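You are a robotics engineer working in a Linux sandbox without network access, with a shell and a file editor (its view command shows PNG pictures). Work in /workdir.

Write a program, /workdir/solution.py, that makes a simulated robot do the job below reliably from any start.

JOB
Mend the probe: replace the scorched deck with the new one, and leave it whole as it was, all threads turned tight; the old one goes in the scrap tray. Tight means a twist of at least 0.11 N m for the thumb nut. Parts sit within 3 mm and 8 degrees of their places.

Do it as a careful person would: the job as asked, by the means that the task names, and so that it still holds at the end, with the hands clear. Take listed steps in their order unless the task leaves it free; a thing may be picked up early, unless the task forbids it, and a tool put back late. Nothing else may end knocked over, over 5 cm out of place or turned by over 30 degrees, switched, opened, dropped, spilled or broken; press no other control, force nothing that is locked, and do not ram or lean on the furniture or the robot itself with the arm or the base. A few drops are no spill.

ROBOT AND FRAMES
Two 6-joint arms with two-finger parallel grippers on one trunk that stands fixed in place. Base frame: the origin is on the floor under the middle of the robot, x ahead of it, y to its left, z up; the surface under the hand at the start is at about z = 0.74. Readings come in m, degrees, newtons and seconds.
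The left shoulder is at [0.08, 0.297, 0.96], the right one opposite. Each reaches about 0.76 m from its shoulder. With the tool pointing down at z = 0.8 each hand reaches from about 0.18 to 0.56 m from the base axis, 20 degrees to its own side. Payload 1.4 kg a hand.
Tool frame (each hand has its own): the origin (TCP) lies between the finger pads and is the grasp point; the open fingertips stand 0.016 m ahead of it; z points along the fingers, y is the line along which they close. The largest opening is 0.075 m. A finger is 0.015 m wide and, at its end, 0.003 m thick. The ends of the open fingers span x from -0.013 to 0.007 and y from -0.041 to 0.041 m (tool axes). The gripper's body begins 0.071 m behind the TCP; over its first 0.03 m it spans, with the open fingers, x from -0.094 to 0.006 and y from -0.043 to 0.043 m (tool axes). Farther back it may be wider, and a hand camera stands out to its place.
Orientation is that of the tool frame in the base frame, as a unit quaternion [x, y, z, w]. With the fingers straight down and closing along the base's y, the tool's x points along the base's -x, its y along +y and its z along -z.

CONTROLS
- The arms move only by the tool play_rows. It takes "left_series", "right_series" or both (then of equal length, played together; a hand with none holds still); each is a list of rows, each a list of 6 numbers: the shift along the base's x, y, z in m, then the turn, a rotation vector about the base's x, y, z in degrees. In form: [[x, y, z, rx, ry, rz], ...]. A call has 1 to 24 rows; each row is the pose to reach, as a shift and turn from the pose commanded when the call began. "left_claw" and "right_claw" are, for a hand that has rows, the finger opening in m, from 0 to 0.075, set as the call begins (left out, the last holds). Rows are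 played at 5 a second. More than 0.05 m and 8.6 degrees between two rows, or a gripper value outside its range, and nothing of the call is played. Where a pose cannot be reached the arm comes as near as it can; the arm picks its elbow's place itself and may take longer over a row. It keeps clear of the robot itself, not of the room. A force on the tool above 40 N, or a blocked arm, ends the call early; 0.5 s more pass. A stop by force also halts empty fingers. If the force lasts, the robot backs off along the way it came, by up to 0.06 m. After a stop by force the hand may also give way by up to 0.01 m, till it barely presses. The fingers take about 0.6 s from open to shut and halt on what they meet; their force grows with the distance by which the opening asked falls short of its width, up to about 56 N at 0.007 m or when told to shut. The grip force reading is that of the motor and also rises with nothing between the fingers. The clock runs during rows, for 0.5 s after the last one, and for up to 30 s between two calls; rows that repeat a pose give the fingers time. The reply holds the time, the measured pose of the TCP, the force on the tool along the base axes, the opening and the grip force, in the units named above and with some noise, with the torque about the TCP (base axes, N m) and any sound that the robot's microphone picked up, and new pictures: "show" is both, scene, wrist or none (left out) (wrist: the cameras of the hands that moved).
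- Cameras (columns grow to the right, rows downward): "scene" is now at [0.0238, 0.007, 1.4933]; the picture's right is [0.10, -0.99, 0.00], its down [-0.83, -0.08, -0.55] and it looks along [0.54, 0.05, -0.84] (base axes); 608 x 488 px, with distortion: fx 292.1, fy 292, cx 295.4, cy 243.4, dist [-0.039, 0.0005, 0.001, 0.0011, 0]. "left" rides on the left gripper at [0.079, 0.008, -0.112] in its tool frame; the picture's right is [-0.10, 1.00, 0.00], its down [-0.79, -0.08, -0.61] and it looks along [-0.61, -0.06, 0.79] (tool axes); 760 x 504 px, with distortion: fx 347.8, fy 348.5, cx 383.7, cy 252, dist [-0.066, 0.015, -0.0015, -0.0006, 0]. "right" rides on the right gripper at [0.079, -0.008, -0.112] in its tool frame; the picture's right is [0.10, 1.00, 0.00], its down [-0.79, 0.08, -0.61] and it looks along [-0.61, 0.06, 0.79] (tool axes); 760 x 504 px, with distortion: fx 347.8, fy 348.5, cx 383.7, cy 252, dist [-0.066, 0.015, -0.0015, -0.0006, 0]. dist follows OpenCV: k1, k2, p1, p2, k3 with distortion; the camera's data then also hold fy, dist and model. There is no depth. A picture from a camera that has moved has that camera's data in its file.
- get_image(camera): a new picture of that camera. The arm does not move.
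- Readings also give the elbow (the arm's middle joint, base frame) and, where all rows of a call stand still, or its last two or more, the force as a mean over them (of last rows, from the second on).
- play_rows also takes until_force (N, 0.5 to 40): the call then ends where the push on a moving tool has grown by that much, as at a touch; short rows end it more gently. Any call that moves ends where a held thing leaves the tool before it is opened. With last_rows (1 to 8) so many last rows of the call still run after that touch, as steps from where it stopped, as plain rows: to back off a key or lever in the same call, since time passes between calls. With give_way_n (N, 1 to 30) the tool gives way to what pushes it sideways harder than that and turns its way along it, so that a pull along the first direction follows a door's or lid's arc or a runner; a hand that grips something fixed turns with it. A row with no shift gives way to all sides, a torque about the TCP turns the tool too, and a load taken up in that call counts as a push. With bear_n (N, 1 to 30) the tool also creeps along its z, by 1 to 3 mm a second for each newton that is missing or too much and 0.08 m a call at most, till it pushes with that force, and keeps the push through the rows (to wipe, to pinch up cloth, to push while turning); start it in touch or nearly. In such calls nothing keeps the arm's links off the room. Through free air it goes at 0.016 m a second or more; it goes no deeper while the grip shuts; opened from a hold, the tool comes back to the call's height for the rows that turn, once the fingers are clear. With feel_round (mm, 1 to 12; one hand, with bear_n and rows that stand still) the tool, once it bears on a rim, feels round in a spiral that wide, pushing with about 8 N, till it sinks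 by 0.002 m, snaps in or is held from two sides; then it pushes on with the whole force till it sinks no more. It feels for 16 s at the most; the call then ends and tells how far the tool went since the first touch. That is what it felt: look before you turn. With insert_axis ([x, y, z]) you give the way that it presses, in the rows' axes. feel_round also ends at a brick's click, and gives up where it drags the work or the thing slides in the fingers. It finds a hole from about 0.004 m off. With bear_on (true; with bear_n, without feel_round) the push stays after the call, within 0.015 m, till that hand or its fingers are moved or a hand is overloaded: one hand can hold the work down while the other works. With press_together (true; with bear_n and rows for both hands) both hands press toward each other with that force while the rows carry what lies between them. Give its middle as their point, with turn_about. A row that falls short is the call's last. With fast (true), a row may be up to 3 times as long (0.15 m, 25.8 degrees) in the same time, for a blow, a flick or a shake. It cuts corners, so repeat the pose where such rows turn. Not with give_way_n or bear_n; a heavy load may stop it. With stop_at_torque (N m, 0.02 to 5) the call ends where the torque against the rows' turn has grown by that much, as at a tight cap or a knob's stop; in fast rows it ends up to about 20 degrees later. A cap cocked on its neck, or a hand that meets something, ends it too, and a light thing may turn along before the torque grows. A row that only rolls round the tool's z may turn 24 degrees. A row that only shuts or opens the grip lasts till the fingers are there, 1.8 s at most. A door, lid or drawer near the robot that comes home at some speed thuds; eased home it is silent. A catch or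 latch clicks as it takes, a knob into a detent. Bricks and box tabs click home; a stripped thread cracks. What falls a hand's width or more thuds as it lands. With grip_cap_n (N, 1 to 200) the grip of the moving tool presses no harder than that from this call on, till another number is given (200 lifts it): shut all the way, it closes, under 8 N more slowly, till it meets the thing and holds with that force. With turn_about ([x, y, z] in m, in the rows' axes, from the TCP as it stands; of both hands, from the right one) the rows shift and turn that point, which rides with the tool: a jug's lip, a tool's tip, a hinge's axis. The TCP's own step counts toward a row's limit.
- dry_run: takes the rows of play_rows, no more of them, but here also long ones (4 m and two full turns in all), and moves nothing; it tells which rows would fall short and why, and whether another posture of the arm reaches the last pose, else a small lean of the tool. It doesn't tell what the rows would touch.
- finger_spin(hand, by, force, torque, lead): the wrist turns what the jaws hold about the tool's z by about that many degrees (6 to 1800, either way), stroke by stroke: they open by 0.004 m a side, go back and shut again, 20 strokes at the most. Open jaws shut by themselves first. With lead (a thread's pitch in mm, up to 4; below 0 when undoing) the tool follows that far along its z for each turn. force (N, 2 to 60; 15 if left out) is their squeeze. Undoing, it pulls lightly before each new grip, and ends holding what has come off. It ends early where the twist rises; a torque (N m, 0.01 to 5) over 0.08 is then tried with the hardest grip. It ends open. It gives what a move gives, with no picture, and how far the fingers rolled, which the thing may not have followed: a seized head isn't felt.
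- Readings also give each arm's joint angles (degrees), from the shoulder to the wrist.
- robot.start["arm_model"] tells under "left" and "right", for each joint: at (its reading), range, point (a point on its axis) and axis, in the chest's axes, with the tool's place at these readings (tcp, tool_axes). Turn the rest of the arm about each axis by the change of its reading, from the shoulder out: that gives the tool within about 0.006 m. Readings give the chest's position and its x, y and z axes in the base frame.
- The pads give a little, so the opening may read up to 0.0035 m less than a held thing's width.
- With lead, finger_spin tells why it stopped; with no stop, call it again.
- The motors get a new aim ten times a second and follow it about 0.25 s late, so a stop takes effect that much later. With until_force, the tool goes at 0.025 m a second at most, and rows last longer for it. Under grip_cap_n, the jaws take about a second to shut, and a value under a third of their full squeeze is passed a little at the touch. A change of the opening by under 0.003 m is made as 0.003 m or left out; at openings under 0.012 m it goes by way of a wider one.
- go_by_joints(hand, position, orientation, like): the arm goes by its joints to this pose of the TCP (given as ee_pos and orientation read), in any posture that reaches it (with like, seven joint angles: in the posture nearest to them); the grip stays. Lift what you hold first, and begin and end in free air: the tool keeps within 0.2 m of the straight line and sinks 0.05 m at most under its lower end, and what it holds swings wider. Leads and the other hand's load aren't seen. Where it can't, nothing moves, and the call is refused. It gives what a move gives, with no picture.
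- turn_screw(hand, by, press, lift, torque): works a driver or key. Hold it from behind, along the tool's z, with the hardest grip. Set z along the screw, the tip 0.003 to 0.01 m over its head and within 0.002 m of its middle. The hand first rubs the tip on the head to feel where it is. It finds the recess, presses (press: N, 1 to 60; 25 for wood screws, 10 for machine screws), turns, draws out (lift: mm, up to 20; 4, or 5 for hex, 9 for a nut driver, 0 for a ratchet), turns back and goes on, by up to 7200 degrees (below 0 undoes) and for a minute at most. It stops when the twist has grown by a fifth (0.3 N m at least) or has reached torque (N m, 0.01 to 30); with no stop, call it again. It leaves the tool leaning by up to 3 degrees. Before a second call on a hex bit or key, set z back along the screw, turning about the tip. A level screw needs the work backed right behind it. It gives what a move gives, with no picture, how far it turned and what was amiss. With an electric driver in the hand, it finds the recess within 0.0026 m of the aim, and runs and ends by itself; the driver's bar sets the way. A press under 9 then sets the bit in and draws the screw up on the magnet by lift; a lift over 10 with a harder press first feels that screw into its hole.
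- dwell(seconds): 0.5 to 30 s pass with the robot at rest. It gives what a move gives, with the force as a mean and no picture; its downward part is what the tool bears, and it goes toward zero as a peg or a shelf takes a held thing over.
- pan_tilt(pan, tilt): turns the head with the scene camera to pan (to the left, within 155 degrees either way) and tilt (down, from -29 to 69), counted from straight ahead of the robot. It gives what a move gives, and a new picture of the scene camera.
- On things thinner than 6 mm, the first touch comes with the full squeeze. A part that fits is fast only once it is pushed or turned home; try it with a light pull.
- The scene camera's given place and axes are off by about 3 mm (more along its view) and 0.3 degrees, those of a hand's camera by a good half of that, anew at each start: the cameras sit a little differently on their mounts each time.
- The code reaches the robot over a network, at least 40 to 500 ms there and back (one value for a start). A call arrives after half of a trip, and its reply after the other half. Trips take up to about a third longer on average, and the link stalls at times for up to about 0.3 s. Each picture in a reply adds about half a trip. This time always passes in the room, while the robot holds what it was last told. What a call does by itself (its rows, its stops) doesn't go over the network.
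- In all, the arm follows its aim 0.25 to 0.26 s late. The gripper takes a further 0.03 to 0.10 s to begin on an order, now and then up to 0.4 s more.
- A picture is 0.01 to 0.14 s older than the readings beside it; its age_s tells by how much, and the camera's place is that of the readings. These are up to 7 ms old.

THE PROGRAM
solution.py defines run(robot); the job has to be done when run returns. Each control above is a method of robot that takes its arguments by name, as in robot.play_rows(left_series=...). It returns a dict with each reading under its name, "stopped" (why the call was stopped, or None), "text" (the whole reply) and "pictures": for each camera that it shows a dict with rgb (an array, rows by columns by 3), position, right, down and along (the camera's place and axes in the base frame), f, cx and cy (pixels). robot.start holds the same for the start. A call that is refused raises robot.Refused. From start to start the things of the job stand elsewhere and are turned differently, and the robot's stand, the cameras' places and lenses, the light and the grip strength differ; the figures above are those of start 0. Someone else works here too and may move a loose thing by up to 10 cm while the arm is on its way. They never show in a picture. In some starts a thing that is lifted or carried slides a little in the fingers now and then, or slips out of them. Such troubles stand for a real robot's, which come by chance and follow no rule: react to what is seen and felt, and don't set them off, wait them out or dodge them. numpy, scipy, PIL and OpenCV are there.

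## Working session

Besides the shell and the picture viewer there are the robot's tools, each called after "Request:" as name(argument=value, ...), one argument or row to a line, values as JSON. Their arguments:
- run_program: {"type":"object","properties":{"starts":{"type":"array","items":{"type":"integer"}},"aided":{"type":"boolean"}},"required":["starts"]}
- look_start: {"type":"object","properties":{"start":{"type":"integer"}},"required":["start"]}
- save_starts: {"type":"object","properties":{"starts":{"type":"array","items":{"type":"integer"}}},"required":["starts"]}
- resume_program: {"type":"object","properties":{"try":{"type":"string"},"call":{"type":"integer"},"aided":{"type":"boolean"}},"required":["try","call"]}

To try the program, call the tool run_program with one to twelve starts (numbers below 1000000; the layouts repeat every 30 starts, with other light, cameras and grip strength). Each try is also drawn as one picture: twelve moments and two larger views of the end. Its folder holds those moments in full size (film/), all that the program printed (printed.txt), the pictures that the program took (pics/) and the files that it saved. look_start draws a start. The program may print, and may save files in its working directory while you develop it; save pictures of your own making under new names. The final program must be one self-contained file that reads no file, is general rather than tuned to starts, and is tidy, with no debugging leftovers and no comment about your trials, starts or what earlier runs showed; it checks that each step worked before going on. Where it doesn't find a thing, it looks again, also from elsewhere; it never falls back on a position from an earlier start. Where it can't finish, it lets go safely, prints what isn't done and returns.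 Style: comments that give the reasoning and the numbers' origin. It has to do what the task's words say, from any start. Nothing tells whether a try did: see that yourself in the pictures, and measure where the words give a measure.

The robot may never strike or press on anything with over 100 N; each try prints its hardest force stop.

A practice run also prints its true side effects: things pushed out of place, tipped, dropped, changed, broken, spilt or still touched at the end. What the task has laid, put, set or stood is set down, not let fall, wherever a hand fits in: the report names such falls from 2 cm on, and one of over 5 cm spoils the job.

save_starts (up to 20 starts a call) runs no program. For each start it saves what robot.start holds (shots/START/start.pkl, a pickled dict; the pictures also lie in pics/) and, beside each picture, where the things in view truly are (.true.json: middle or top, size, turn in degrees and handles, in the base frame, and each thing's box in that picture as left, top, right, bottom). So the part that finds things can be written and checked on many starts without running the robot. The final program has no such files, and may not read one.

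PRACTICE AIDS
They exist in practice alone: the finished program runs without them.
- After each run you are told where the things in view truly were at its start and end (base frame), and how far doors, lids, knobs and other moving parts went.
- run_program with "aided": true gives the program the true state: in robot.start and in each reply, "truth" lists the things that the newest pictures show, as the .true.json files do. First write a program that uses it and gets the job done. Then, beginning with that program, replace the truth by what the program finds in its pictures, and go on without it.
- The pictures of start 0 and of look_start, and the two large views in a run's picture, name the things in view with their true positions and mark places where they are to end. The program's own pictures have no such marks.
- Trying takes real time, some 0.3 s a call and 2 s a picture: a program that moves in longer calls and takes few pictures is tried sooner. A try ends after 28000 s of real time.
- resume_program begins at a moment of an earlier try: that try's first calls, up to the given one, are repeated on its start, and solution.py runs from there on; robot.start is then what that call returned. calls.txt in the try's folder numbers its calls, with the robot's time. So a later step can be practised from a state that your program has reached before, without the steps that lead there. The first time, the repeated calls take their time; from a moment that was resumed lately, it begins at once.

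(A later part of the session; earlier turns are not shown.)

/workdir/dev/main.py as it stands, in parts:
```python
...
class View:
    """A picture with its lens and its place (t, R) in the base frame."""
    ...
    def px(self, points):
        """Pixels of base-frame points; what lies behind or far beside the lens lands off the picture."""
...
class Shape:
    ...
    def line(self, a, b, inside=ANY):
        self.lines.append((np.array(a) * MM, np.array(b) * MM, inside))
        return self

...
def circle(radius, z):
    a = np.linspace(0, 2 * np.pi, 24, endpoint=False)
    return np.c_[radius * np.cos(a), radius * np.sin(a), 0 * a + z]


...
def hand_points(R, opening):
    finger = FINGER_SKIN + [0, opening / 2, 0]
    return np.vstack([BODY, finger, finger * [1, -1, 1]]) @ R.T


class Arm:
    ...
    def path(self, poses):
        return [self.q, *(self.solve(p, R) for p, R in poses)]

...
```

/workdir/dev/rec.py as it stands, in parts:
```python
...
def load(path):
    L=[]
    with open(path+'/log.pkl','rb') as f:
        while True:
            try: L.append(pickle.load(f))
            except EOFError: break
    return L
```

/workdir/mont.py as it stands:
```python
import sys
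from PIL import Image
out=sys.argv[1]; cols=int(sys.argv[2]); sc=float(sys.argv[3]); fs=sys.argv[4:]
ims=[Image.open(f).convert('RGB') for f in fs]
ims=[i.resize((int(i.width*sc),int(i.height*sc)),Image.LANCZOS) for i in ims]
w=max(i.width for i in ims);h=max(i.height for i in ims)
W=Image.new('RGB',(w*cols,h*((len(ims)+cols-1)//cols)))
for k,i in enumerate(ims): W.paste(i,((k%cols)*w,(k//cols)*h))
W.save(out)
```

```bash
cd /workdir; ls runs/043_start2020; cat dev/drv.py; grep -n "STEP\|TROUBLE\|PARK\|PICK" runs/043_start2020/log.txt | head -60
```

```text
calls.pkl
calls.txt
film
film.png
log.txt
pics
printed.txt
solution.py
st
v
"""dev driver: logs to files, dumps states for resuming"""
import sys,pickle,time,os,gzip,glob,traceback,numpy as np,cv2
sys.path.insert(0,'/workdir/dev')
import main as M
from main import *
np.set_printoptions(precision=2,suppress=True,linewidth=200)
class S: job=None;base=0;calls=0;t=0;T={};n=0;w0=time.time();fresh=set()
NAMES={'probe':'probe base','shell':'probe shell','lid':'probe lid','nut':'thumb nut'}
def log(*a):
    with open('log.txt','a') as f: print('[%d %.0f]'%(S.calls,S.t),*a,file=f)
def truth(*names):
    return [(t['centre'][2],t['yaw']) for n,t in S.T.items() if any(k in n for k in names) and n in S.fresh]
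def draw(v,f,size=320,pad=14,tag=''):
    e=f.edges
    if e.count<12: return np.zeros((size,size,3),np.uint8)
    uv=e.uv;c=(uv.min(0)+uv.max(0))/2;h=(uv.max(0)-uv.min(0)).max()/2+pad;z=size/2/h
    A=np.array([[z,0,size/2-z*c[0]],[0,z,size/2-z*c[1]]]);im=cv2.warpAffine(np.clip((v.img/255)**.7*255,0,255).astype(np.uint8),A,(size,size),flags=cv2.INTER_CUBIC)
    for p,m in zip(uv,getattr(e,'met',np.zeros(len(uv)))): cv2.circle(im,tuple(np.round(A@np.r_[p,1]).astype(int).tolist()),1,(0,255,255) if m else (255,0,255),-1)
    cv2.putText(im,'%s %.2f'%(tag,f.good),(3,14),0,.45,(255,255,0),1);return im
def note(view,fit,tag,guess):
    S.n+=1;os.makedirs('v',exist_ok=True)
    name=tag.split(' ',1)[-1] if ' ' in tag else 'probe';t=S.T.get(NAMES.get(name,name));tr=''
    if fit is not None and t is not None and t['name'] in S.fresh and tag!='nut':
        foot=np.r_[t['centre'][:2],t['foot_top_z'][0]];tr='| true err %s'%((fit.p-foot)*1e3).round(0)+' yaw %.0f tilt %s'%(wrap(yaw_of(fit.R)-t['yaw']),t['tilt'])
    if fit is None: log('    #%d'%S.n,tag,'NONE')
    else:
        log('    #%d'%S.n,tag,(fit.p*1e3).round(1),'d',None if guess is None else ((fit.p-guess)*1e3).round(1),'tilt %.1f yaw %.0f good %.2f share %.2f'%(tilt_of(fit.R),yaw_of(fit.R),fit.good,fit.edges.share),tr)
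        cv2.imwrite('v/%03d.jpg'%S.n,draw(view,fit,tag='%d %s'%(S.n,tag))[...,::-1])
    d=dict(view.__dict__);d['img']=(S.calls,view.img[::40,::40].astype(np.uint8));d['blocked']=view.blocked>0
    d['meta']=dict(good=fit and fit.good,stack=[p.name for p in S.job.stack] if S.job else None,true=t if tr else None)
    pickle.dump((d,tag,guess,fit and (fit.p,fit.R)),gzip.open('v/%03d.pkl'%S.n,'wb',1))
def load_view(path):
    d,tag,guess,pose=pickle.load(gzip.open(path));v=View.__new__(View);v.__dict__.update(d)
    if isinstance(v.img,tuple):
        c,small=v.img;ims=(cv2.imread(p)[...,::-1] for p in sorted(glob.glob(os.path.dirname(path)+'/../pics/*.png'),key=lambda p:abs(int(os.path.basename(p).split('_')[0])-c-1)))
        v.img=next(im for im in ims if im[::40,::40].shape==small.shape and (im[::40,::40]==small).all())
    v.img=v.img.astype(np.float32);v.blocked=v.blocked.astype(np.float32);return v,tag,guess,pose
M.log,M.note,M.truth=log,note,truth
class Robot:
    def __init__(s,robot): s._r=robot;s.start=robot.start;s.Refused=robot.Refused;s._see(robot.start)
    def _see(s,r):
        S.t=r.get('time_s',S.t)
        if r.get('pictures'): S.fresh=set()
        for t in r.get('truth',[]) if r.get('pictures') else []:
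            if 'centre' in t: S.T[t['name']]=t;S.fresh.add(t['name'])
    def __getattr__(s,n):
        f=getattr(s._r,n)
        def g(**kw):
            S.calls+=1
            try: r=f(**kw)
            except s.Refused as e: log('REFUSED',n,e);raise
            s._see(r)
            ex=[l[:200] for l in r.get('text','').split('\n') if l and not l.startswith(('left','right','chest','head','time_s')) and 'picture' not in l.lower()]
            if ex and n=='play_rows' or r.get('stopped'): log('   !!',ex,r.get('stopped'))
            with open('calls.pkl','ab') as fo: pickle.dump((S.calls,n,kw,{k:v for k,v in r.items() if k not in('pictures','text')}),fo)
            return r
        return g
def dump(job,k):
    rb=job.robot;job.robot=None;keep=[a.reply for a in job.arms]
    for a in job.arms: a.robot=a.reply=None
    os.makedirs('st',exist_ok=True);pickle.dump((job,S.calls,S.n),open('st/%d.pkl'%k,'wb'));job.robot=rb
    for a,r in zip(job.arms,keep): a.robot,a.reply=rb,r
def drive(robot,resume=None,stop=None):
    robot=Robot(robot);first=0
    if resume:
        first=resume[1];job,S.calls,S.n=pickle.load(open('/workdir/runs/%s/st/%d.pkl'%resume,'rb'));job.robot=robot
        for a in job.arms: a.robot=robot;a.read(robot.start)
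    else: job=Job(robot)
    S.job=job
    try:
        for k,(task,*step) in enumerate(job.steps()):
            if k<first: continue
            if stop is not None and k>=stop: print('stopped at',k,task);return job
            dump(job,k);log('STEP',k,task,'wall %.0f'%(time.time()-S.w0))
            try: job.attempt(*step)
            except Trouble as e: print('Not done',k,task,e);break
        else: print('Done t',S.t,'wall %.0f'%(time.time()-S.w0))
        job.finish()
    except Exception: log(traceback.format_exc());print(traceback.format_exc()[-600:])
    return job
1:[0 0] STEP 0 find the probe, the new deck and the tray wall 0
6:[6 11] STEP 1 choose a place to work wall 10
8:[6 11] STEP 2 bring the probe near wall 12
9:[6 11] PICK probe left 0 15 [565.28 284.63 740.  ] cost 0.8
21:[23 40] STEP 3 measure the arm's errors wall 62
27:[27 53] STEP 4 look over the table wall 74
28:[30 61] STEP 5 lay the new deck ready wall 80
29:[30 61] STEP 6 take off the nut wall 80
78:[65 164] PARK nut left 0 [320. 245. 740.] cost 0.5
82:[70 172] STEP 7 take off the lid wall 262
95:[81 188] PARK lid left 0 [335. 470. 740.] cost 0.6
99:[86 196] STEP 8 take off the shell wall 291
119:[98 215] PARK shell left 0 [455. 320. 740.] cost 0.6
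123:[103 223] STEP 9 take off the radio deck wall 324
142:[112 236] PARK radio deck left 0 [500. 395. 740.] cost 0.8
147:[117 246] STEP 10 take off the compass deck wall 351
166:[127 262] PARK compass deck left 0 [515. 260. 740.] cost 1.0
171:[132 271] STEP 11 take off the camera deck wall 383
193:[144 292] PARK camera deck left 0 [305. 170. 740.] cost 1.1
198:[149 300] STEP 12 take off the scorched deck wall 417
217:[159 317] PARK scorched deck left 0 [350. 545. 740.] cost 1.5
222:[164 329] STEP 13 put on the new deck wall 456
223:[164 329] PICK new deck left 20 -12 [403.11 201.84 740.  ] cost 1.8
226:[166 335] PICK new deck left 45 -12 [398.35 197.82 739.76] cost 6.8
238:[189 368] TROUBLE the fingers missed the new deck
239:[191 371] PICK new deck left 45 -12 [400.35 198.16 738.25] cost 6.5
251:[213 402] TROUBLE the fingers missed the new deck
252:[215 405] PICK new deck left 45 -12 [400.43 198.28 738.56] cost 6.6
276:[237 438] STEP 14 put on the camera deck wall 574
277:[237 438] PICK camera deck left 0 0 [301.94 169.65 740.93] cost 0.0
303:[259 470] STEP 15 put on the compass deck wall 607
304:[259 470] PICK compass deck left 0 0 [513.28 261.26 740.98] cost 0.0
326:[276 496] STEP 16 put on the radio deck wall 635
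327:[276 496] PICK radio deck left 0 0 [498.84 393.07 740.98] cost 0.4
348:[296 526] STEP 17 put on the shell wall 669
349:[296 526] PICK shell left 0 0 [454.83 319.74 741.11] cost 0.0
370:[319 560] STEP 18 put on the lid wall 711
371:[319 560] PICK lid left 0 0 [333.88 468.78 741.33] cost 1.4
386:[336 584] STEP 19 put on the nut wall 739
387:[336 584] PICK nut left 0 0 [316.11 244.22 741.47] cost 0.0
405:[357 613] STEP 20 screw the nut down wall 771
433:[377 678] STEP 21 tighten the nut wall 873
491:[444 788] STEP 22 put the scorched deck in the tray wall 1185
492:[444 788] PICK scorched deck left 0 15 [350.79 545.79 742.71] cost 1.8
510:[455 813] STEP 23 put the probe back wall 1215
511:[455 813] PICK probe left 0 15 [345.08 349.84 740.04] cost 0.8
```

```bash
cd /workdir && sed -n '222,262p' runs/043_start2020/log.txt | cut -c1-190; python3 - <<'E'
import pickle,numpy as np
np.set_printoptions(precision=3,suppress=True,linewidth=200)
f=open('/workdir/runs/043_start2020/calls.pkl','rb')
while 1:
    try: c,n,kw,r=pickle.load(f)
    except EOFError: break
    if 165<=c<=190 or 213<=c<=228:
        sh=[ (t['centre'],t['tilt']) for t in r.get('truth',[]) if t['name']=='probe shell']
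        print(c,r['left_ee_pos'],r['left_force'],r['left_ft_torque'],r['left_opening'],sh)
E
```

```text
[164 329] STEP 13 put on the new deck wall 456
[164 329] PICK new deck left 20 -12 [403.11 201.84 740.  ] cost 1.8
[166 335]     #138 locate new deck [398.4 197.8 739.7] d [-4.7 -4.  -0.3] tilt 0.5 yaw 0 good 0.95 share 1.00 | true err [-2. -1. -0.] yaw 44 tilt 0
[166 335]     #139 keyed new deck [398.3 197.8 739.7] d [-4.8 -4.  -0.3] tilt 0.7 yaw 46 good 0.94 share 1.00 | true err [-2. -1. -0.] yaw 90 tilt 0
[166 335] PICK new deck left 45 -12 [398.35 197.82 739.76] cost 6.8
[168 339]     #140 locate new deck [398.5 197.5 739.6] d [ 0.1 -0.3 -0.2] tilt 0.4 yaw -0 good 0.95 share 1.00 | true err [-2. -1. -0.] yaw 44 tilt 0
[168 339]     #141 keyed new deck [398.5 197.5 739.6] d [ 0.1 -0.3 -0.1] tilt 0.6 yaw 46 good 0.92 share 1.00 | true err [-2. -1. -0.] yaw 90 tilt 0
[169 340]     #142 locate new deck [398.9 197.6 739.4] d [ 0.5  0.1 -0.3] tilt 0.4 yaw 46 good 0.94 share 1.00 | true err [-1. -1. -1.] yaw 90 tilt 0
[169 340]     #143 keyed new deck [398.9 197.6 739.4] d [ 0.5  0.1 -0.3] tilt 0.6 yaw 46 good 0.93 share 1.00 | true err [-1. -1. -1.] yaw 90 tilt 0
[175 348]     #144 locate new deck [400.1 197.8 738. ] d [ 1.1  0.3 -1.4] tilt 0.4 yaw -0 good 0.95 share 1.00 | true err [ 0. -1. -2.] yaw 44 tilt 0
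[175 348]     #145 keyed new deck [400.1 197.8 738. ] d [ 1.1  0.3 -1.4] tilt 0.6 yaw 46 good 0.93 share 1.00 | true err [ 0. -1. -2.] yaw 90 tilt 0
[181 356]     #146 locate new deck [400.2 198.2 738.1] d [ 0.1  0.3 -0.1] tilt 0.4 yaw -0 good 0.95 share 1.00 | true err [ 0. -1. -2.] yaw 44 tilt 0
[181 356]     #147 keyed new deck [400.2 198.2 738.1] d [ 0.1  0.3 -0.1] tilt 0.6 yaw 46 good 0.93 share 1.00 | true err [ 0. -1. -2.] yaw 90 tilt 0
[187 364]     #148 locate new deck [400.3 198.1 738.1] d [-0.  -0.1 -0.1] tilt 0.4 yaw -0 good 0.93 share 1.00 | true err [ 0. -1. -2.] yaw 44 tilt 0
[187 364]     #149 keyed new deck [400.3 198.1 738.1] d [-0.  -0.1 -0.1] tilt 0.6 yaw 46 good 0.91 share 1.00 | true err [ 0. -1. -2.] yaw 90 tilt 0
[188 366]    shut new deck [  1.07   0.79 -21.3 ] 0.0311
[189 368] TROUBLE the fingers missed the new deck
[191 371] PICK new deck left 45 -12 [400.35 198.16 738.25] cost 6.5
[192 373]     #150 locate new deck [399.1 197.8 739.8] d [-1.2 -0.3  1.5] tilt 0.4 yaw -0 good 0.95 share 1.00 | true err [-1. -1. -0.] yaw 44 tilt 0
[192 373]     #151 keyed new deck [399.1 197.8 739.8] d [-1.3 -0.4  1.5] tilt 0.5 yaw 46 good 0.92 share 1.00 | true err [-1. -1. -0.] yaw 90 tilt 0
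[193 374]     #152 locate new deck [399.4 198.  740. ] d [0.3 0.2 0.2] tilt 0.5 yaw 46 good 0.94 share 1.00 | true err [-1. -1. -0.] yaw 90 tilt 0
[193 374]     #153 keyed new deck [399.4 198.  740. ] d [0.3 0.1 0.2] tilt 0.8 yaw 46 good 0.91 share 1.00 | true err [-1. -1.  0.] yaw 90 tilt 0
[199 382]     #154 locate new deck [400.1 198.1 738.3] d [ 0.7  0.2 -1.7] tilt 0.5 yaw 46 good 0.95 share 1.00 | true err [ 0. -1. -2.] yaw 90 tilt 0
[199 382]     #155 keyed new deck [400.1 198.1 738.3] d [ 0.7  0.1 -1.7] tilt 0.7 yaw 46 good 0.93 share 1.00 | true err [ 0. -1. -2.] yaw 90 tilt 0
[205 390]     #156 locate new deck [400.3 198.  738.5] d [ 0.2 -0.1  0.1] tilt 0.5 yaw 46 good 0.92 share 1.00 | true err [ 0. -1. -2.] yaw 90 tilt 0
[205 390]     #157 keyed new deck [400.3 198.  738.5] d [ 0.2 -0.1  0.1] tilt 0.7 yaw 45 good 0.92 share 1.00 | true err [ 0. -1. -2.] yaw 89 tilt 0
[211 398]     #158 locate new deck [400.4 198.3 738.5] d [ 0.1  0.2 -0.1] tilt 0.4 yaw 0 good 0.94 share 1.00 | true err [ 0. -1. -2.] yaw 44 tilt 0
[211 398]     #159 keyed new deck [400.4 198.3 738.5] d [ 0.1  0.2 -0.1] tilt 0.5 yaw 46 good 0.91 share 1.00 | true err [ 0. -1. -2.] yaw 90 tilt 0
[212 400]    shut new deck [ -0.65  -1.71 -21.79] 0.0295
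[213 402] TROUBLE the fingers missed the new deck
[215 405] PICK new deck left 45 -12 [400.43 198.28 738.56] cost 6.6
[216 407]     #160 locate new deck [399.  197.4 740.3] d [-1.4 -0.9  1.8] tilt 0.3 yaw -0 good 0.93 share 1.00 | true err [-1. -2.  0.] yaw 44 tilt 0
[216 407]     #161 keyed new deck [399.  197.4 740.4] d [-1.5 -0.9  1.8] tilt 0.4 yaw 46 good 0.91 share 1.00 | true err [-1. -2.  0.] yaw 90 tilt 0
[217 408]     #162 locate new deck [399.  196.6 740. ] d [ 0.  -0.8 -0.3] tilt 0.4 yaw 46 good 0.94 share 1.00 | true err [-1. -2.  0.] yaw 90 tilt 0
[217 408]     #163 keyed new deck [399.  196.6 740.1] d [ 0.  -0.8 -0.3] tilt 0.6 yaw 46 good 0.93 share 1.00 | true err [-1. -2.  0.] yaw 90 tilt 0
[221 413]     #164 locate new deck [399.1 198.1 740.4] d [0.1 1.5 0.3] tilt 0.6 yaw 46 good 0.95 share 1.00 | true err [-1. -1.  0.] yaw 90 tilt 0
[221 413]     #165 keyed new deck [399.1 198.1 740.5] d [0.1 1.5 0.4] tilt 0.8 yaw 46 good 0.92 share 1.00 | true err [-1. -1.  0.] yaw 90 tilt 0
[222 415]    shut new deck [ 0.32  1.18 -1.24] 0.0491
[222 415]     #166 held new deck [399.4 197.4 740.9] d [-0.1 -0.3  0.1] tilt 0.6 yaw 46 good 0.91 share 0.85 | true err [-2. -1.  1.] yaw 90 tilt 0
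[222 415] ON new deck
[224 421]     #167 held new deck [346.3 346.6 883.7] d [-0.  -0.1 -0.4] tilt 0.6 yaw -39 good 0.88 share 0.85 | true err [-1.  2. -0.] yaw 90 tilt 1
165 [0.3397, 0.5381, 0.9055] [3.7, 2.9, 0.1] [0.05, -0.04, -0.01] 0.0698 [([0.456, 0.32, 0.776], 0)]
166 [0.406, 0.1993, 0.8092] [0.4, -0.1, 0.9] [0.02, 0.04, 0.02] 0.0698 [([0.456, 0.32, 0.776], 0)]
167 [0.4074, 0.1995, 0.904] [-0.7, -0.5, -2.0] [-0.01, -0.07, 0.04] 0.0698 [([0.456, 0.32, 0.776], 0)]
168 [0.3972, 0.1971, 0.8054] [-0.6, 0.5, 0.5] [0.02, 0.04, -0.03] 0.0698 [([0.456, 0.32, 0.776], 0)]
169 [0.3981, 0.1961, 0.7768] [-0.9, 0.3, 3.8] [0.32, -0.23, -0.03] 0.0698 [([0.456, 0.32, 0.776], 0)]
170 [0.4012, 0.1964, 0.7732] [-3.0, -1.1, 11.2] [0.98, -0.67, 0.07] 0.0698 [([0.457, 0.32, 0.776], 1)]
171 [0.4008, 0.197, 0.7739] [-1.8, -1.3, 10.9] [1.06, -0.67, 0.01] 0.0698 [([0.457, 0.321, 0.776], 0)]
172 [0.4008, 0.1968, 0.7738] [-2.4, -0.6, 11.6] [1.02, -0.7, 0.09] 0.0698 [([0.457, 0.321, 0.776], 0)]
173 [0.4009, 0.1968, 0.7739] [-0.8, -1.2, 12.0] [1.09, -0.72, -0.01] 0.0698 [([0.457, 0.321, 0.776], 0)]
174 [0.4009, 0.1969, 0.7738] [-1.9, -1.0, 11.7] [1.04, -0.68, 0.06] 0.0698 [([0.457, 0.321, 0.776], 0)]
175 [0.4009, 0.1969, 0.7738] [-1.7, -2.0, 11.8] [1.04, -0.77, 0.04] 0.0698 [([0.457, 0.321, 0.776], 0)]
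176 [0.4009, 0.1972, 0.7735] [-3.8, -2.1, 12.0] [1.13, -0.8, 0.03] 0.0698 [([0.457, 0.321, 0.776], 0)]
177 [0.4009, 0.1971, 0.7735] [-3.5, -2.0, 13.0] [1.1, -0.76, 0.06] 0.0698 [([0.457, 0.321, 0.776], 0)]
178 [0.4009, 0.1971, 0.7735] [-3.3, -0.8, 12.6] [1.07, -0.7, 0.02] 0.0698 [([0.457, 0.321, 0.776], 0)]
179 [0.4009, 0.1972, 0.7735] [-2.1, -0.6, 12.2] [1.05, -0.73, 0.03] 0.0698 [([0.457, 0.321, 0.776], 0)]
180 [0.4009, 0.1973, 0.7734] [-3.1, -1.5, 12.4] [1.11, -0.71, 0.03] 0.0698 [([0.457, 0.321, 0.776], 0)]
181 [0.401, 0.1973, 0.7736] [-3.6, -1.8, 12.3] [1.1, -0.81, 0.07] 0.0698 [([0.457, 0.321, 0.776], 0)]
182 [0.401, 0.1972, 0.7736] [-2.4, -1.6, 11.5] [1.05, -0.74, 0.05] 0.0698 [([0.457, 0.321, 0.776], 0)]
183 [0.401, 0.1973, 0.7735] [-2.8, -1.3, 11.6] [1.17, -0.78, 0.05] 0.0698 [([0.457, 0.321, 0.776], 0)]
184 [0.4011, 0.1973, 0.7736] [-0.6, -2.4, 12.0] [1.12, -0.74, 0.06] 0.0698 [([0.457, 0.321, 0.776], 0)]
185 [0.401, 0.1973, 0.7734] [-4.4, -2.2, 11.8] [1.15, -0.78, 0.03] 0.0698 [([0.457, 0.321, 0.776], 0)]
186 [0.401, 0.1974, 0.7735] [-0.6, -1.4, 12.4] [1.13, -0.73, 0.04] 0.0698 [([0.457, 0.321, 0.776], 0)]
187 [0.401, 0.1974, 0.7735] [-2.1, -2.0, 11.9] [1.15, -0.79, 0.04] 0.0698 [([0.457, 0.321, 0.776], 0)]
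188 [0.3996, 0.1967, 0.7746] [-1.4, -0.4, 0.3] [0.01, 0.03, 0.0] 0.0311 [([0.457, 0.319, 0.776], 0)]
189 [0.3997, 0.1969, 0.7749] [0.0, 0.1, -0.4] [0.01, -0.01, 0.0] 0.0697 [([0.455, 0.325, 0.776], 0)]
190 [0.3997, 0.1969, 0.7748] [-0.2, 0.0, -0.1] [0.02, 0.01, 0.02] 0.0697 [([0.455, 0.325, 0.776], 0)]
213 [0.4017, 0.1995, 0.7755] [-1.2, 0.7, 0.7] [0.0, -0.02, -0.02] 0.0695 [([0.455, 0.325, 0.776], 0)]
214 [0.402, 0.1994, 0.7755] [-1.3, -0.2, 0.6] [0.02, -0.02, -0.02] 0.0695 [([0.455, 0.325, 0.776], 0)]
215 [0.4035, 0.2004, 0.9039] [0.5, -0.5, -1.1] [-0.01, -0.05, -0.01] 0.0695 [([0.455, 0.325, 0.776], 0)]
216 [0.4006, 0.1983, 0.8031] [0.4, -0.9, -0.4] [0.01, 0.06, -0.03] 0.0695 [([0.455, 0.325, 0.776], 0)]
217 [0.3994, 0.1968, 0.7766] [0.5, -0.6, 4.4] [0.34, -0.21, -0.02] 0.0697 [([0.455, 0.325, 0.776], 0)]
218 [0.4005, 0.1979, 0.7735] [-2.6, -0.1, 11.1] [0.97, -0.57, -0.02] 0.0695 [([0.455, 0.325, 0.776], 0)]
219 [0.4013, 0.1964, 0.7728] [-1.1, -0.8, 10.4] [0.97, -0.59, -0.02] 0.0695 [([0.455, 0.325, 0.776], 0)]
220 [0.3989, 0.197, 0.7557] [0.4, -0.6, 3.0] [-0.05, -0.04, 0.04] 0.0695 [([0.454, 0.326, 0.776], 0)]
221 [0.3985, 0.1966, 0.756] [0.7, 0.7, 2.7] [-0.02, -0.05, 0.01] 0.0695 [([0.454, 0.326, 0.776], 0)]
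222 [0.3989, 0.1962, 0.7564] [-1.3, -0.3, -0.7] [-0.01, -0.04, 0.0] 0.0491 [([0.454, 0.326, 0.776], 0)]
223 [0.4019, 0.1956, 0.9115] [-0.3, 0.4, -1.3] [-0.02, -0.01, 0.0] 0.0491 [([0.454, 0.326, 0.776], 0)]
224 [0.3472, 0.3454, 0.9026] [1.2, 0.6, 1.1] [-0.04, 0.01, 0.01] 0.0491 [([0.454, 0.326, 0.776], 0)]
225 [0.3455, 0.3474, 0.8849] [-0.9, 0.0, 0.5] [-0.03, 0.04, -0.01] 0.0491 [([0.454, 0.326, 0.776], 0)]
226 [0.3472, 0.3497, 0.8822] [-0.3, -0.5, 0.2] [0.0, -0.01, 0.04] 0.0491 [([0.454, 0.326, 0.776], 0)]
227 [0.3471, 0.3492, 0.8864] [2.3, -0.2, -0.5] [-0.02, 0.03, -0.01] 0.0491 [([0.454, 0.326, 0.776], 0)]
228 [0.3469, 0.3492, 0.8864] [2.3, -0.4, -1.0] [-0.02, 0.05, -0.02] 0.0491 [([0.454, 0.326, 0.776], 0)]
```

```bash
cd /workdir && grep -n "radio" runs/043_start2029/log.txt | tail -4 | cut -c1-200; for s in 2022 2024 2026 2028 2029; do echo $s; grep -h "RISE" runs/043_start$s/log.txt | awk '{printf "%s ", $NF}'; echo; done
```

```text
319:[253 478]     #192 held radio deck [274.6 115.5 867.4] d [-0.1  0.1  0.1] tilt 0.2 yaw 37 good 0.89 share 0.81 | true err [ 2. -2.  0.] yaw 90 tilt 0
322:[256 482]     #194 held radio deck [274.7 114.8 867.3] d [ 0. -0. -0.] tilt 0.1 yaw 37 good 0.91 share 0.81 | true err [ 2. -1.  0.] yaw 90 tilt 0
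329:[262 489]     #196 locate radio deck [274.1 116.3 824.2] d [-0.8  0.8  0.6] tilt 0.2 yaw -0 good 0.93 share 1.00 | true err [ 1. -1.  0.] yaw 53 tilt 0
330:[262 489]     #197 keyed radio deck [274.1 116.3 824.2] d [-0.8  0.8  0.6] tilt 0.4 yaw 37 good 0.89 share 1.00 | true err [ 1. -1.  0.] yaw 90 tilt 0
2022
0.23 0.73 1.15 1.52 1.76 2.02 2.37 2.74 4.29 3.94 4.48 4.75 4.90 4.46 4.01 3.50 3.00 2.75 2.36 1.73 1.18 1.39 1.25 1.17 1.50 1.31 1.17 0.98 0.67 0.27 -0.06 
2024
0.25 0.64 0.93 1.34 2.08 2.17 2.50 2.80 3.46 4.12 4.31 4.40 4.75 4.72 3.95 4.67 4.51 4.83 4.06 3.76 3.47 3.09 2.68 2.43 2.07 1.73 1.47 1.68 1.22 1.78 1.47 1.16 
2026
0.55 0.81 1.29 1.75 2.24 2.70 3.14 3.58 4.00 4.50 4.96 5.45 3.41 3.84 3.56 3.17 2.62 2.39 1.72 2.08 1.40 0.82 0.71 0.66 0.59 -0.33 
2028
0.27 0.65 1.07 1.45 2.18 2.26 2.90 3.59 4.09 4.70 5.14 5.50 5.15 4.45 4.45 4.31 3.82 3.37 2.89 2.48 1.98 1.48 1.07 1.61 1.36 1.00 
2029
0.05 0.75 1.30 1.84 2.36 2.71 3.23 3.67 4.17 4.49 5.12 5.55 6.15 4.93 4.34 4.18 3.71 3.04 2.38 1.75 1.44 1.01 1.14 1.11 0.98 0.69 
```

```bash
cd /workdir && python3 - <<'E'
import sys,glob,json,pickle,numpy as np,cv2
sys.path.insert(0,'dev')
import drv, main as M
from main import *
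P='runs/042_start2020/pics/'
out=[]
for n,op in (('235',0.0698),('236',0.031)):
    j=json.load(open(P+n+'_left.json'));j['rgb']=cv2.imread(P+n+'_left.png')[...,::-1]
    im=np.clip((j['rgb']/255.)**.55*255,0,255).astype(np.uint8)
    j.update(position=[0.079,0.008,-0.112],right=[-0.10,1.0,0],down=[-0.79,-0.08,-0.61],along=[-0.61,-0.06,0.79])
    v=View(j);z=2
    im=cv2.resize(im,None,fx=z,fy=z,interpolation=cv2.INTER_CUBIC)
    pts=hand_points(np.eye(3),op)
    for p in pts:
        if p[2]>-0.08:
            u=v.px(p)*z; cv2.circle(im,tuple(int(a) for a in u),4,(255,255,0) if p[2]>-0.07 else (0,255,255),-1)
    for x in range(0,760,50): cv2.putText(im,str(x),(x*z,504*z-5),0,.5,(255,0,0),1);cv2.line(im,(x*z,504*z-30),(x*z,504*z-18),(255,0,0))
    for y in range(0,504,25): cv2.putText(im,str(y),(100*z,y*z),0,.5,(255,0,0),1)
    out.append(im[190*z:,90*z:700*z])
cv2.imwrite('/tmp/m.png',np.vstack(out)[...,::-1])
E
```

```text
(no output)
```

View /tmp/m.png

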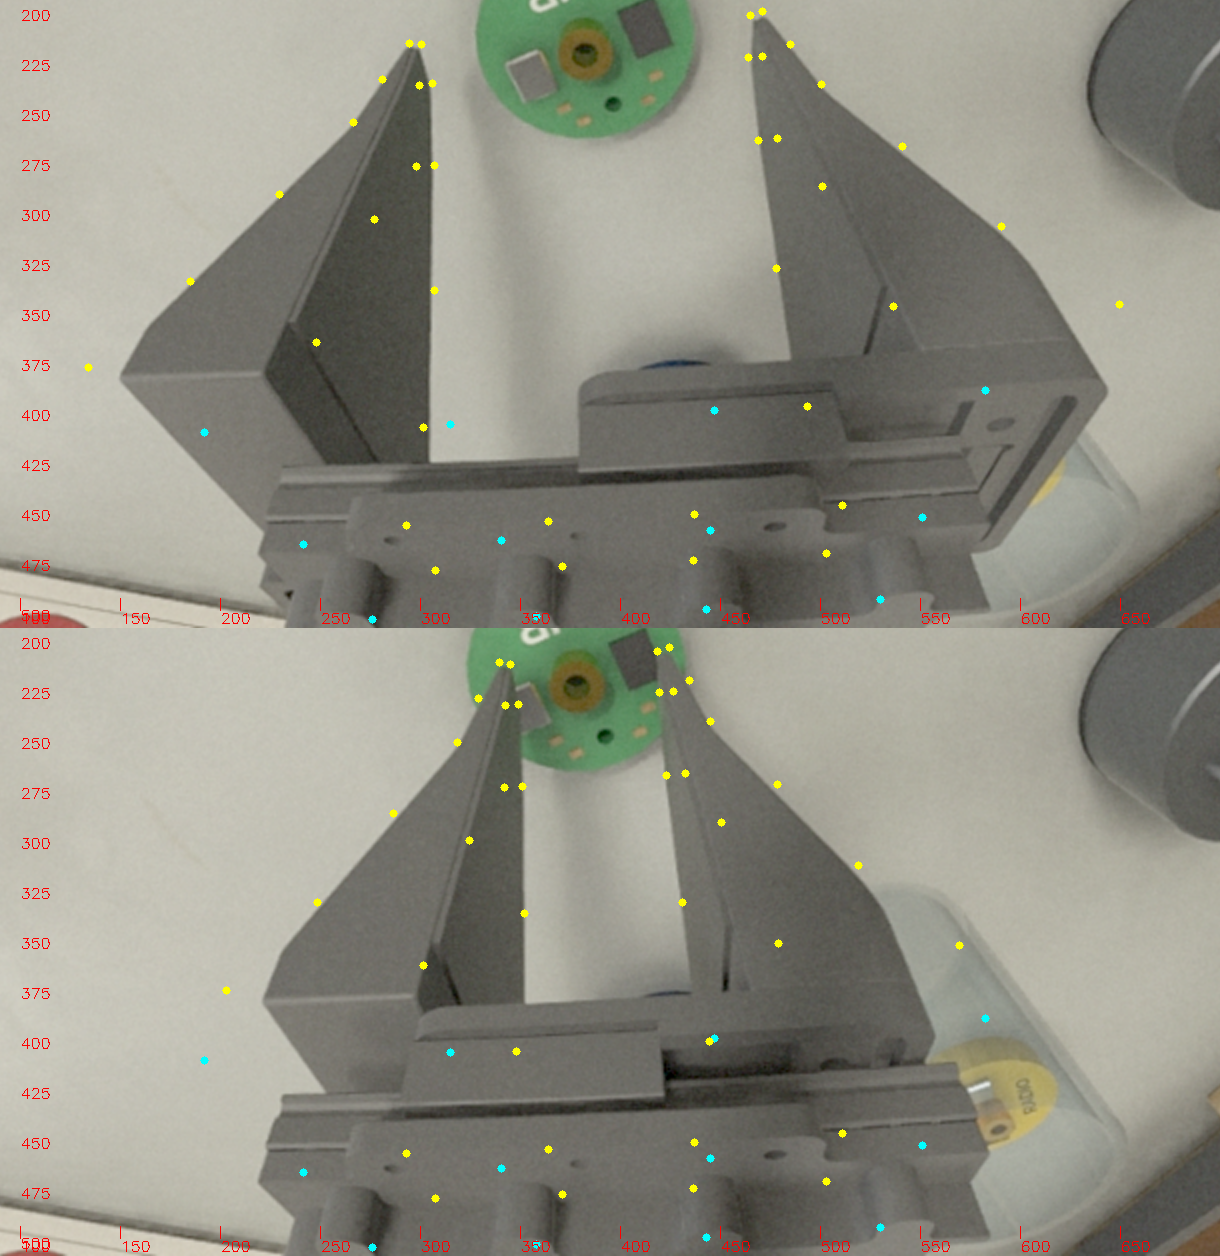

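```bash
cd /workdir && for s in 2021 2022 2024 2028 2029; do echo $s $(grep dwell runs/042_start$s/calls.txt | awk '{printf "%s@%s ",$1,$2}'); done; echo 2013 $(grep dwell runs/041_start2013/calls.txt | awk '{printf "%s@%s ",$1,$2}'); ls runs/042_start2028/pics | grep png | head -30 | tr '\n' ' '; cat src/c_parts.py | sed -n '110,330p'
```

```text
2021 73@183.2 407@783.4
2022 60@171.6 441@954.8
2024 67@199.2 458@929.5
2028 82@185.6 483@887.7
2029 60@149.1 449@839.9
2013 367@683.0 399@745.6
000_left.png 000_right.png 000_scene.png 006_scene.png 007_left.png 008_left.png 010_left.png 017_left.png 018_left.png 020_left.png 021_left.png 025_left.png 026_left.png 028_left.png 029_left.png 031_left.png 036_scene.png 037_left.png 040_left.png 041_left.png 049_left.png 050_left.png 053_left.png 057_left.png 059_left.png 066_left.png 069_left.png 072_left.png 075_left.png 078_left.png         """Radius and height of upright cylinders that hold all of it."""
        return [(self.radius, self.top)]

    def gap(self, points):
        """How far these points are from the part."""
        aside, above = apart(points, self.p), points[..., 2] - self.p[2]
        return np.min([np.hypot(np.maximum(aside - r, 0), np.maximum(above - top, 0)) for r, top in self.bulk()], 0)


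class Probe(Part):
    """The base with the parts that are on it. It is carried by the nut; the heavy base keeps it upright."""

    def __init__(self, decks, shell, lid, nut):
        super().__init__("probe", RED, 29, 112, 131, 0, 117, 200)
        self.stack, self.shell, self.lid, self.nut = [*decks, shell, lid, nut], shell, lid, nut

    @property
    def width(self):
        return self.nut.width

    def shape(self, marks=True):
        shape = Shape().solid(29, 0, 30).ring(29, 0, DARK).flank(29, 0, 30, DARK)
        if self.lid in self.stack:
            return self.lid.draw(shape.solid(29, 30, 102), 102, marks=False)
        if self.shell in self.stack:
            return shape.solid(29, 30, 84).ring(25, 94).ring(6, 102).flank(2.5, 102, 120)
        for deck in self.stack:
            deck.draw(shape, deck.seat / MM, marks=False)
        return shape.ring(29, 30).flank(2.5, 30 + 18 * len(self.stack), 120)

    def bulk(self):
        return [(self.radius, BASE_TOP), ((KEY_ARM + 2) * MM, KEY_TOP), (HOLE * MM, ROD_TOP),
                *((part.radius, part.seat + part.top) for part in self.stack)]

    def candidates(self, view, xy, reach, floor=0.0):
        discs = [(part.radius, part.seat + part.face, part.hue) for part in self.stack if part.hue is not None]
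        radius, face, hue = discs[-1] if discs else (self.radius, BASE_TOP, None)
        return [(p, np.eye(3)) for p in find_discs(view, xy, reach, radius, face, hue)]


class Tray:
    name, hue, keyed, fallen, radius, top, floor = "scrap tray", RED, False, False, 0.05, 0.025, 0.004
    HALF = np.array([0.065, 0.05])  # to its corner posts; the inside is 4 mm less

    def __init__(self):
        self.p, self.R = None, np.eye(3)

    def shape(self, marks=True):
        return Shape().block(64, 49, 23, RED).box(-61, 61, -46, 46, 23)

    def candidates(self, view, xy, reach, floor=0.0):
        """The pose at which its rectangle covers the most red, with the least red around it."""
        cell = 0.004
        points, colours, seen = view.from_above(xy, reach + 0.1, 0.015, cell)
        red = ((view.likeness(colours, RED) - 0.5) * seen).astype(np.float32)
        offsets = np.moveaxis(np.mgrid[-26:27, -26:27], 0, -1) * cell
        best = []
        for yaw in range(0, 180, 6):
            beyond = (np.abs(offsets @ turned(yaw)[:2, :2]) - self.HALF).max(-1)
            inside, frame = beyond < 0, (beyond > 0.004) & (beyond < 0.02)
            kernel = (inside / inside.sum() - 0.5 * frame / frame.sum()).astype(np.float32)
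            score = cv2.filter2D(red, -1, kernel, borderType=cv2.BORDER_CONSTANT) * (apart(points, xy) < reach)
            best.append((score.max(), at(points.reshape(-1, 3)[score.argmax()]), turned(yaw)))
        score, p, R = max(best, key=lambda found: found[0])
        return [(p, R)] if score > 0.2 else []

    def merit(self, view, fit):
        return fit.good + 0.15  # its thin walls and its label leave much of its outline unmet

    def hull(self):
        return self.p + lattice([-1, 1], [-1, 1], [0, 1]) * np.r_[self.HALF, self.top] @ self.R.T

    def contains(self, part):
        return (np.abs((part.p - self.p) @ self.R)[:2] < self.HALF - part.radius + 0.005).all()

    def gap(self, points):
        """How far these points are from the walls."""
        local = (points - self.p) @ self.R
        beyond = np.abs(local[..., :2]) - self.HALF
        aside = norm(np.maximum(beyond, 0), axis=-1) + np.maximum(-beyond.max(-1) - 0.004, 0)
        return np.hypot(aside, np.maximum(local[..., 2] - self.top, 0))


def find_thing(view, thing, reach, floor, doubt, free):
    """The best fit near where the thing was, at a place that is free. A camera that looks nearly level judges
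    distance poorly at first, so unless the fit is good it is tried again more widely."""
    shape, (height, tilt) = thing.shape(marks=False), doubt
    starts = [(at(thing.p, floor), turned(yaw_of(thing.R)))]
    starts += [(p, R) for p, R in thing.candidates(view, thing.p, reach, floor) if free(p)]
    fits = []
    for side, spans in ((1 + height, (10, 4)), (8, (24, 8))):
        fits += [Fit(view, shape, p, R, (side, height, tilt, 5), spans) for p, R in starts]
        best = max(fits, key=lambda fit: thing.merit(view, fit) * fit.edges.share ** 0.5)
        if best.good > 0.8:
            break
    return best


def find_fallen(view, part, reach, doubt, free, hint, toward):
    """The best fit of a part that lies on its side or upside down; a deck then rests on its hub, level or
    leaning by 23 degrees. hint: where it would stand, if it did. Of a part whose ends are alike, the one
    that points toward this yaw counts as its top."""
    def best(starts):
        fits = [Fit(view, part.fallen_shape(view, p, R), p, R, (5, doubt[0], doubt[1] + 5 * part.keyed, 8),
                    (4,) if part.name == "nut" else (10, 4)) for p, R in starts]
        return max(fits, key=lambda fit: part.merit(view, fit) * fit.edges.share ** 0.5)

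    def resting(tilt, yaw):
        R = turned(toward + yaw) @ rot([0, rad(tilt), 0])
        corners = part.corners() @ R.T
        return -np.r_[corners.mean(0)[:2], corners[:, 2].min()], R

    last, middle = [(part.p, part.R)] * int(tilt_of(part.R) > 60), at(part.hull().mean(0))
    if last and part.merit(view, fit := best(last)) > 0.8:
        return fit
    tiles = [p for p in middle + 0.04 * lattice(range(-4, 5), range(-4, 5), [0]) if apart(p, middle) < reach + 0.02]
    span = 90 if part.name in ("shell", "lid") else 180
    starts = sweep(view, part.side_shape(), tiles, [resting(90, yaw) for yaw in range(-span, span, 10)])
    if part.keyed:
        starts += sweep(view, part.side_shape(), tiles, [resting(157, yaw) for yaw in range(0, 360, 45)])[:4]
    if part.keyed or part.name == "nut":
        shift, R = resting(180, 0)
        places = [p for p, _ in part.candidates(view, middle, reach, part.top - part.face)]
        starts += [(at(p) + shift, R) for p in (hint, *places)]
    return best([(p, R) for p, R in starts if free(p)] + last or starts)


def key_yaw(view, p, R, hue):
    """By how much a deck's key hole is turned from R's x. Seen from the hub, the black chip lies to the
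    left of that hole, the bright can to its right and the lettering opposite."""
    yaws = rad(np.arange(0, 360, 2.0))[:, None]

    def patch(xs, ys, z):
        x, y = (g.ravel() * MM for g in np.meshgrid(xs, ys))
        local = np.stack(np.broadcast_arrays(x * np.cos(yaws) - y * np.sin(yaws),
                                             x * np.sin(yaws) + y * np.cos(yaws), z * MM), -1)
        return view.sample(view.px(p + local @ R.T))

    around = patch([13.5, 20.5], [-1, 0, 1], 10)
    plain = np.median(around.reshape(-1, 3), axis=0)

    def coloured(colours):
        return np.clip((colours / colours.mean(-1, keepdims=True).clip(5) - 1) @ hue
                       / ((plain / plain.mean() - 1) @ hue), 0, 1).mean(1)

    def bright(colours):
        return colours.mean((1, 2))

    along = np.linspace(-3.5, 6.5, 6)
    chip, can = patch(along, [11, 14, 17], 11), patch(along, [-11, -14, -17], 12.5)
    beside = patch([-7, 10], [-17, -14, -11, 11, 14, 17], 10)
    hole = patch([16, 17, 18], [-1, 0, 1], 10)
    score = (2 * coloured(beside) - coloured(chip) - coloured(can) + coloured(around)
             - np.clip(bright(hole) / bright(around), 0.4, 1.1))
    return float(deg(yaws[score.argmax(), 0]))
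```

```bash
cd /workdir/runs/042_start2028/pics; sed -n '60,100p' ../calls.txt | awk '{printf "%s:%s:%s  ", $1,$2,$4}'; F=$(ls | grep png | awk -F_ '$1>=78 && $1<=116' | head -16); echo $F; python3 /workdir/mont.py /tmp/m.png 4 0.5 $F
```

```text
60:135.2:play_rows  61:138.4:play_rows  62:142.1:play_rows  63:145.3:play_rows  64:148.9:play_rows  65:152.1:play_rows  66:155.8:play_rows  67:159.0:play_rows  68:162.7:play_rows  69:165.9:play_rows  70:167.0:play_rows  71:170.8:play_rows  72:172.0:play_rows  73:173.6:play_rows  74:174.5:play_rows  75:176.1:play_rows  76:177.1:play_rows  77:179.0:play_rows  78:180.3:play_rows  79:181.6:play_rows  80:182.8:play_rows  81:184.0:play_rows  82:185.6:dwell  83:186.6:play_rows  84:187.8:play_rows  85:192.1:play_rows  86:193.8:play_rows  87:195.2:play_rows  88:196.6:play_rows  89:200.2:play_rows  90:203.3:play_rows  91:207.0:play_rows  92:210.2:play_rows  93:213.9:play_rows  94:217.1:play_rows  95:218.2:play_rows  96:222.0:play_rows  97:223.2:play_rows  98:224.8:play_rows  99:226.2:play_rows  100:227.2:play_rows  078_left.png 081_left.png 083_left.png 086_left.png 089_left.png 091_left.png 094_left.png 095_left.png 097_left.png 100_left.png 101_left.png 102_left.png 103_left.png 109_left.png 110_left.png 116_left.png
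```

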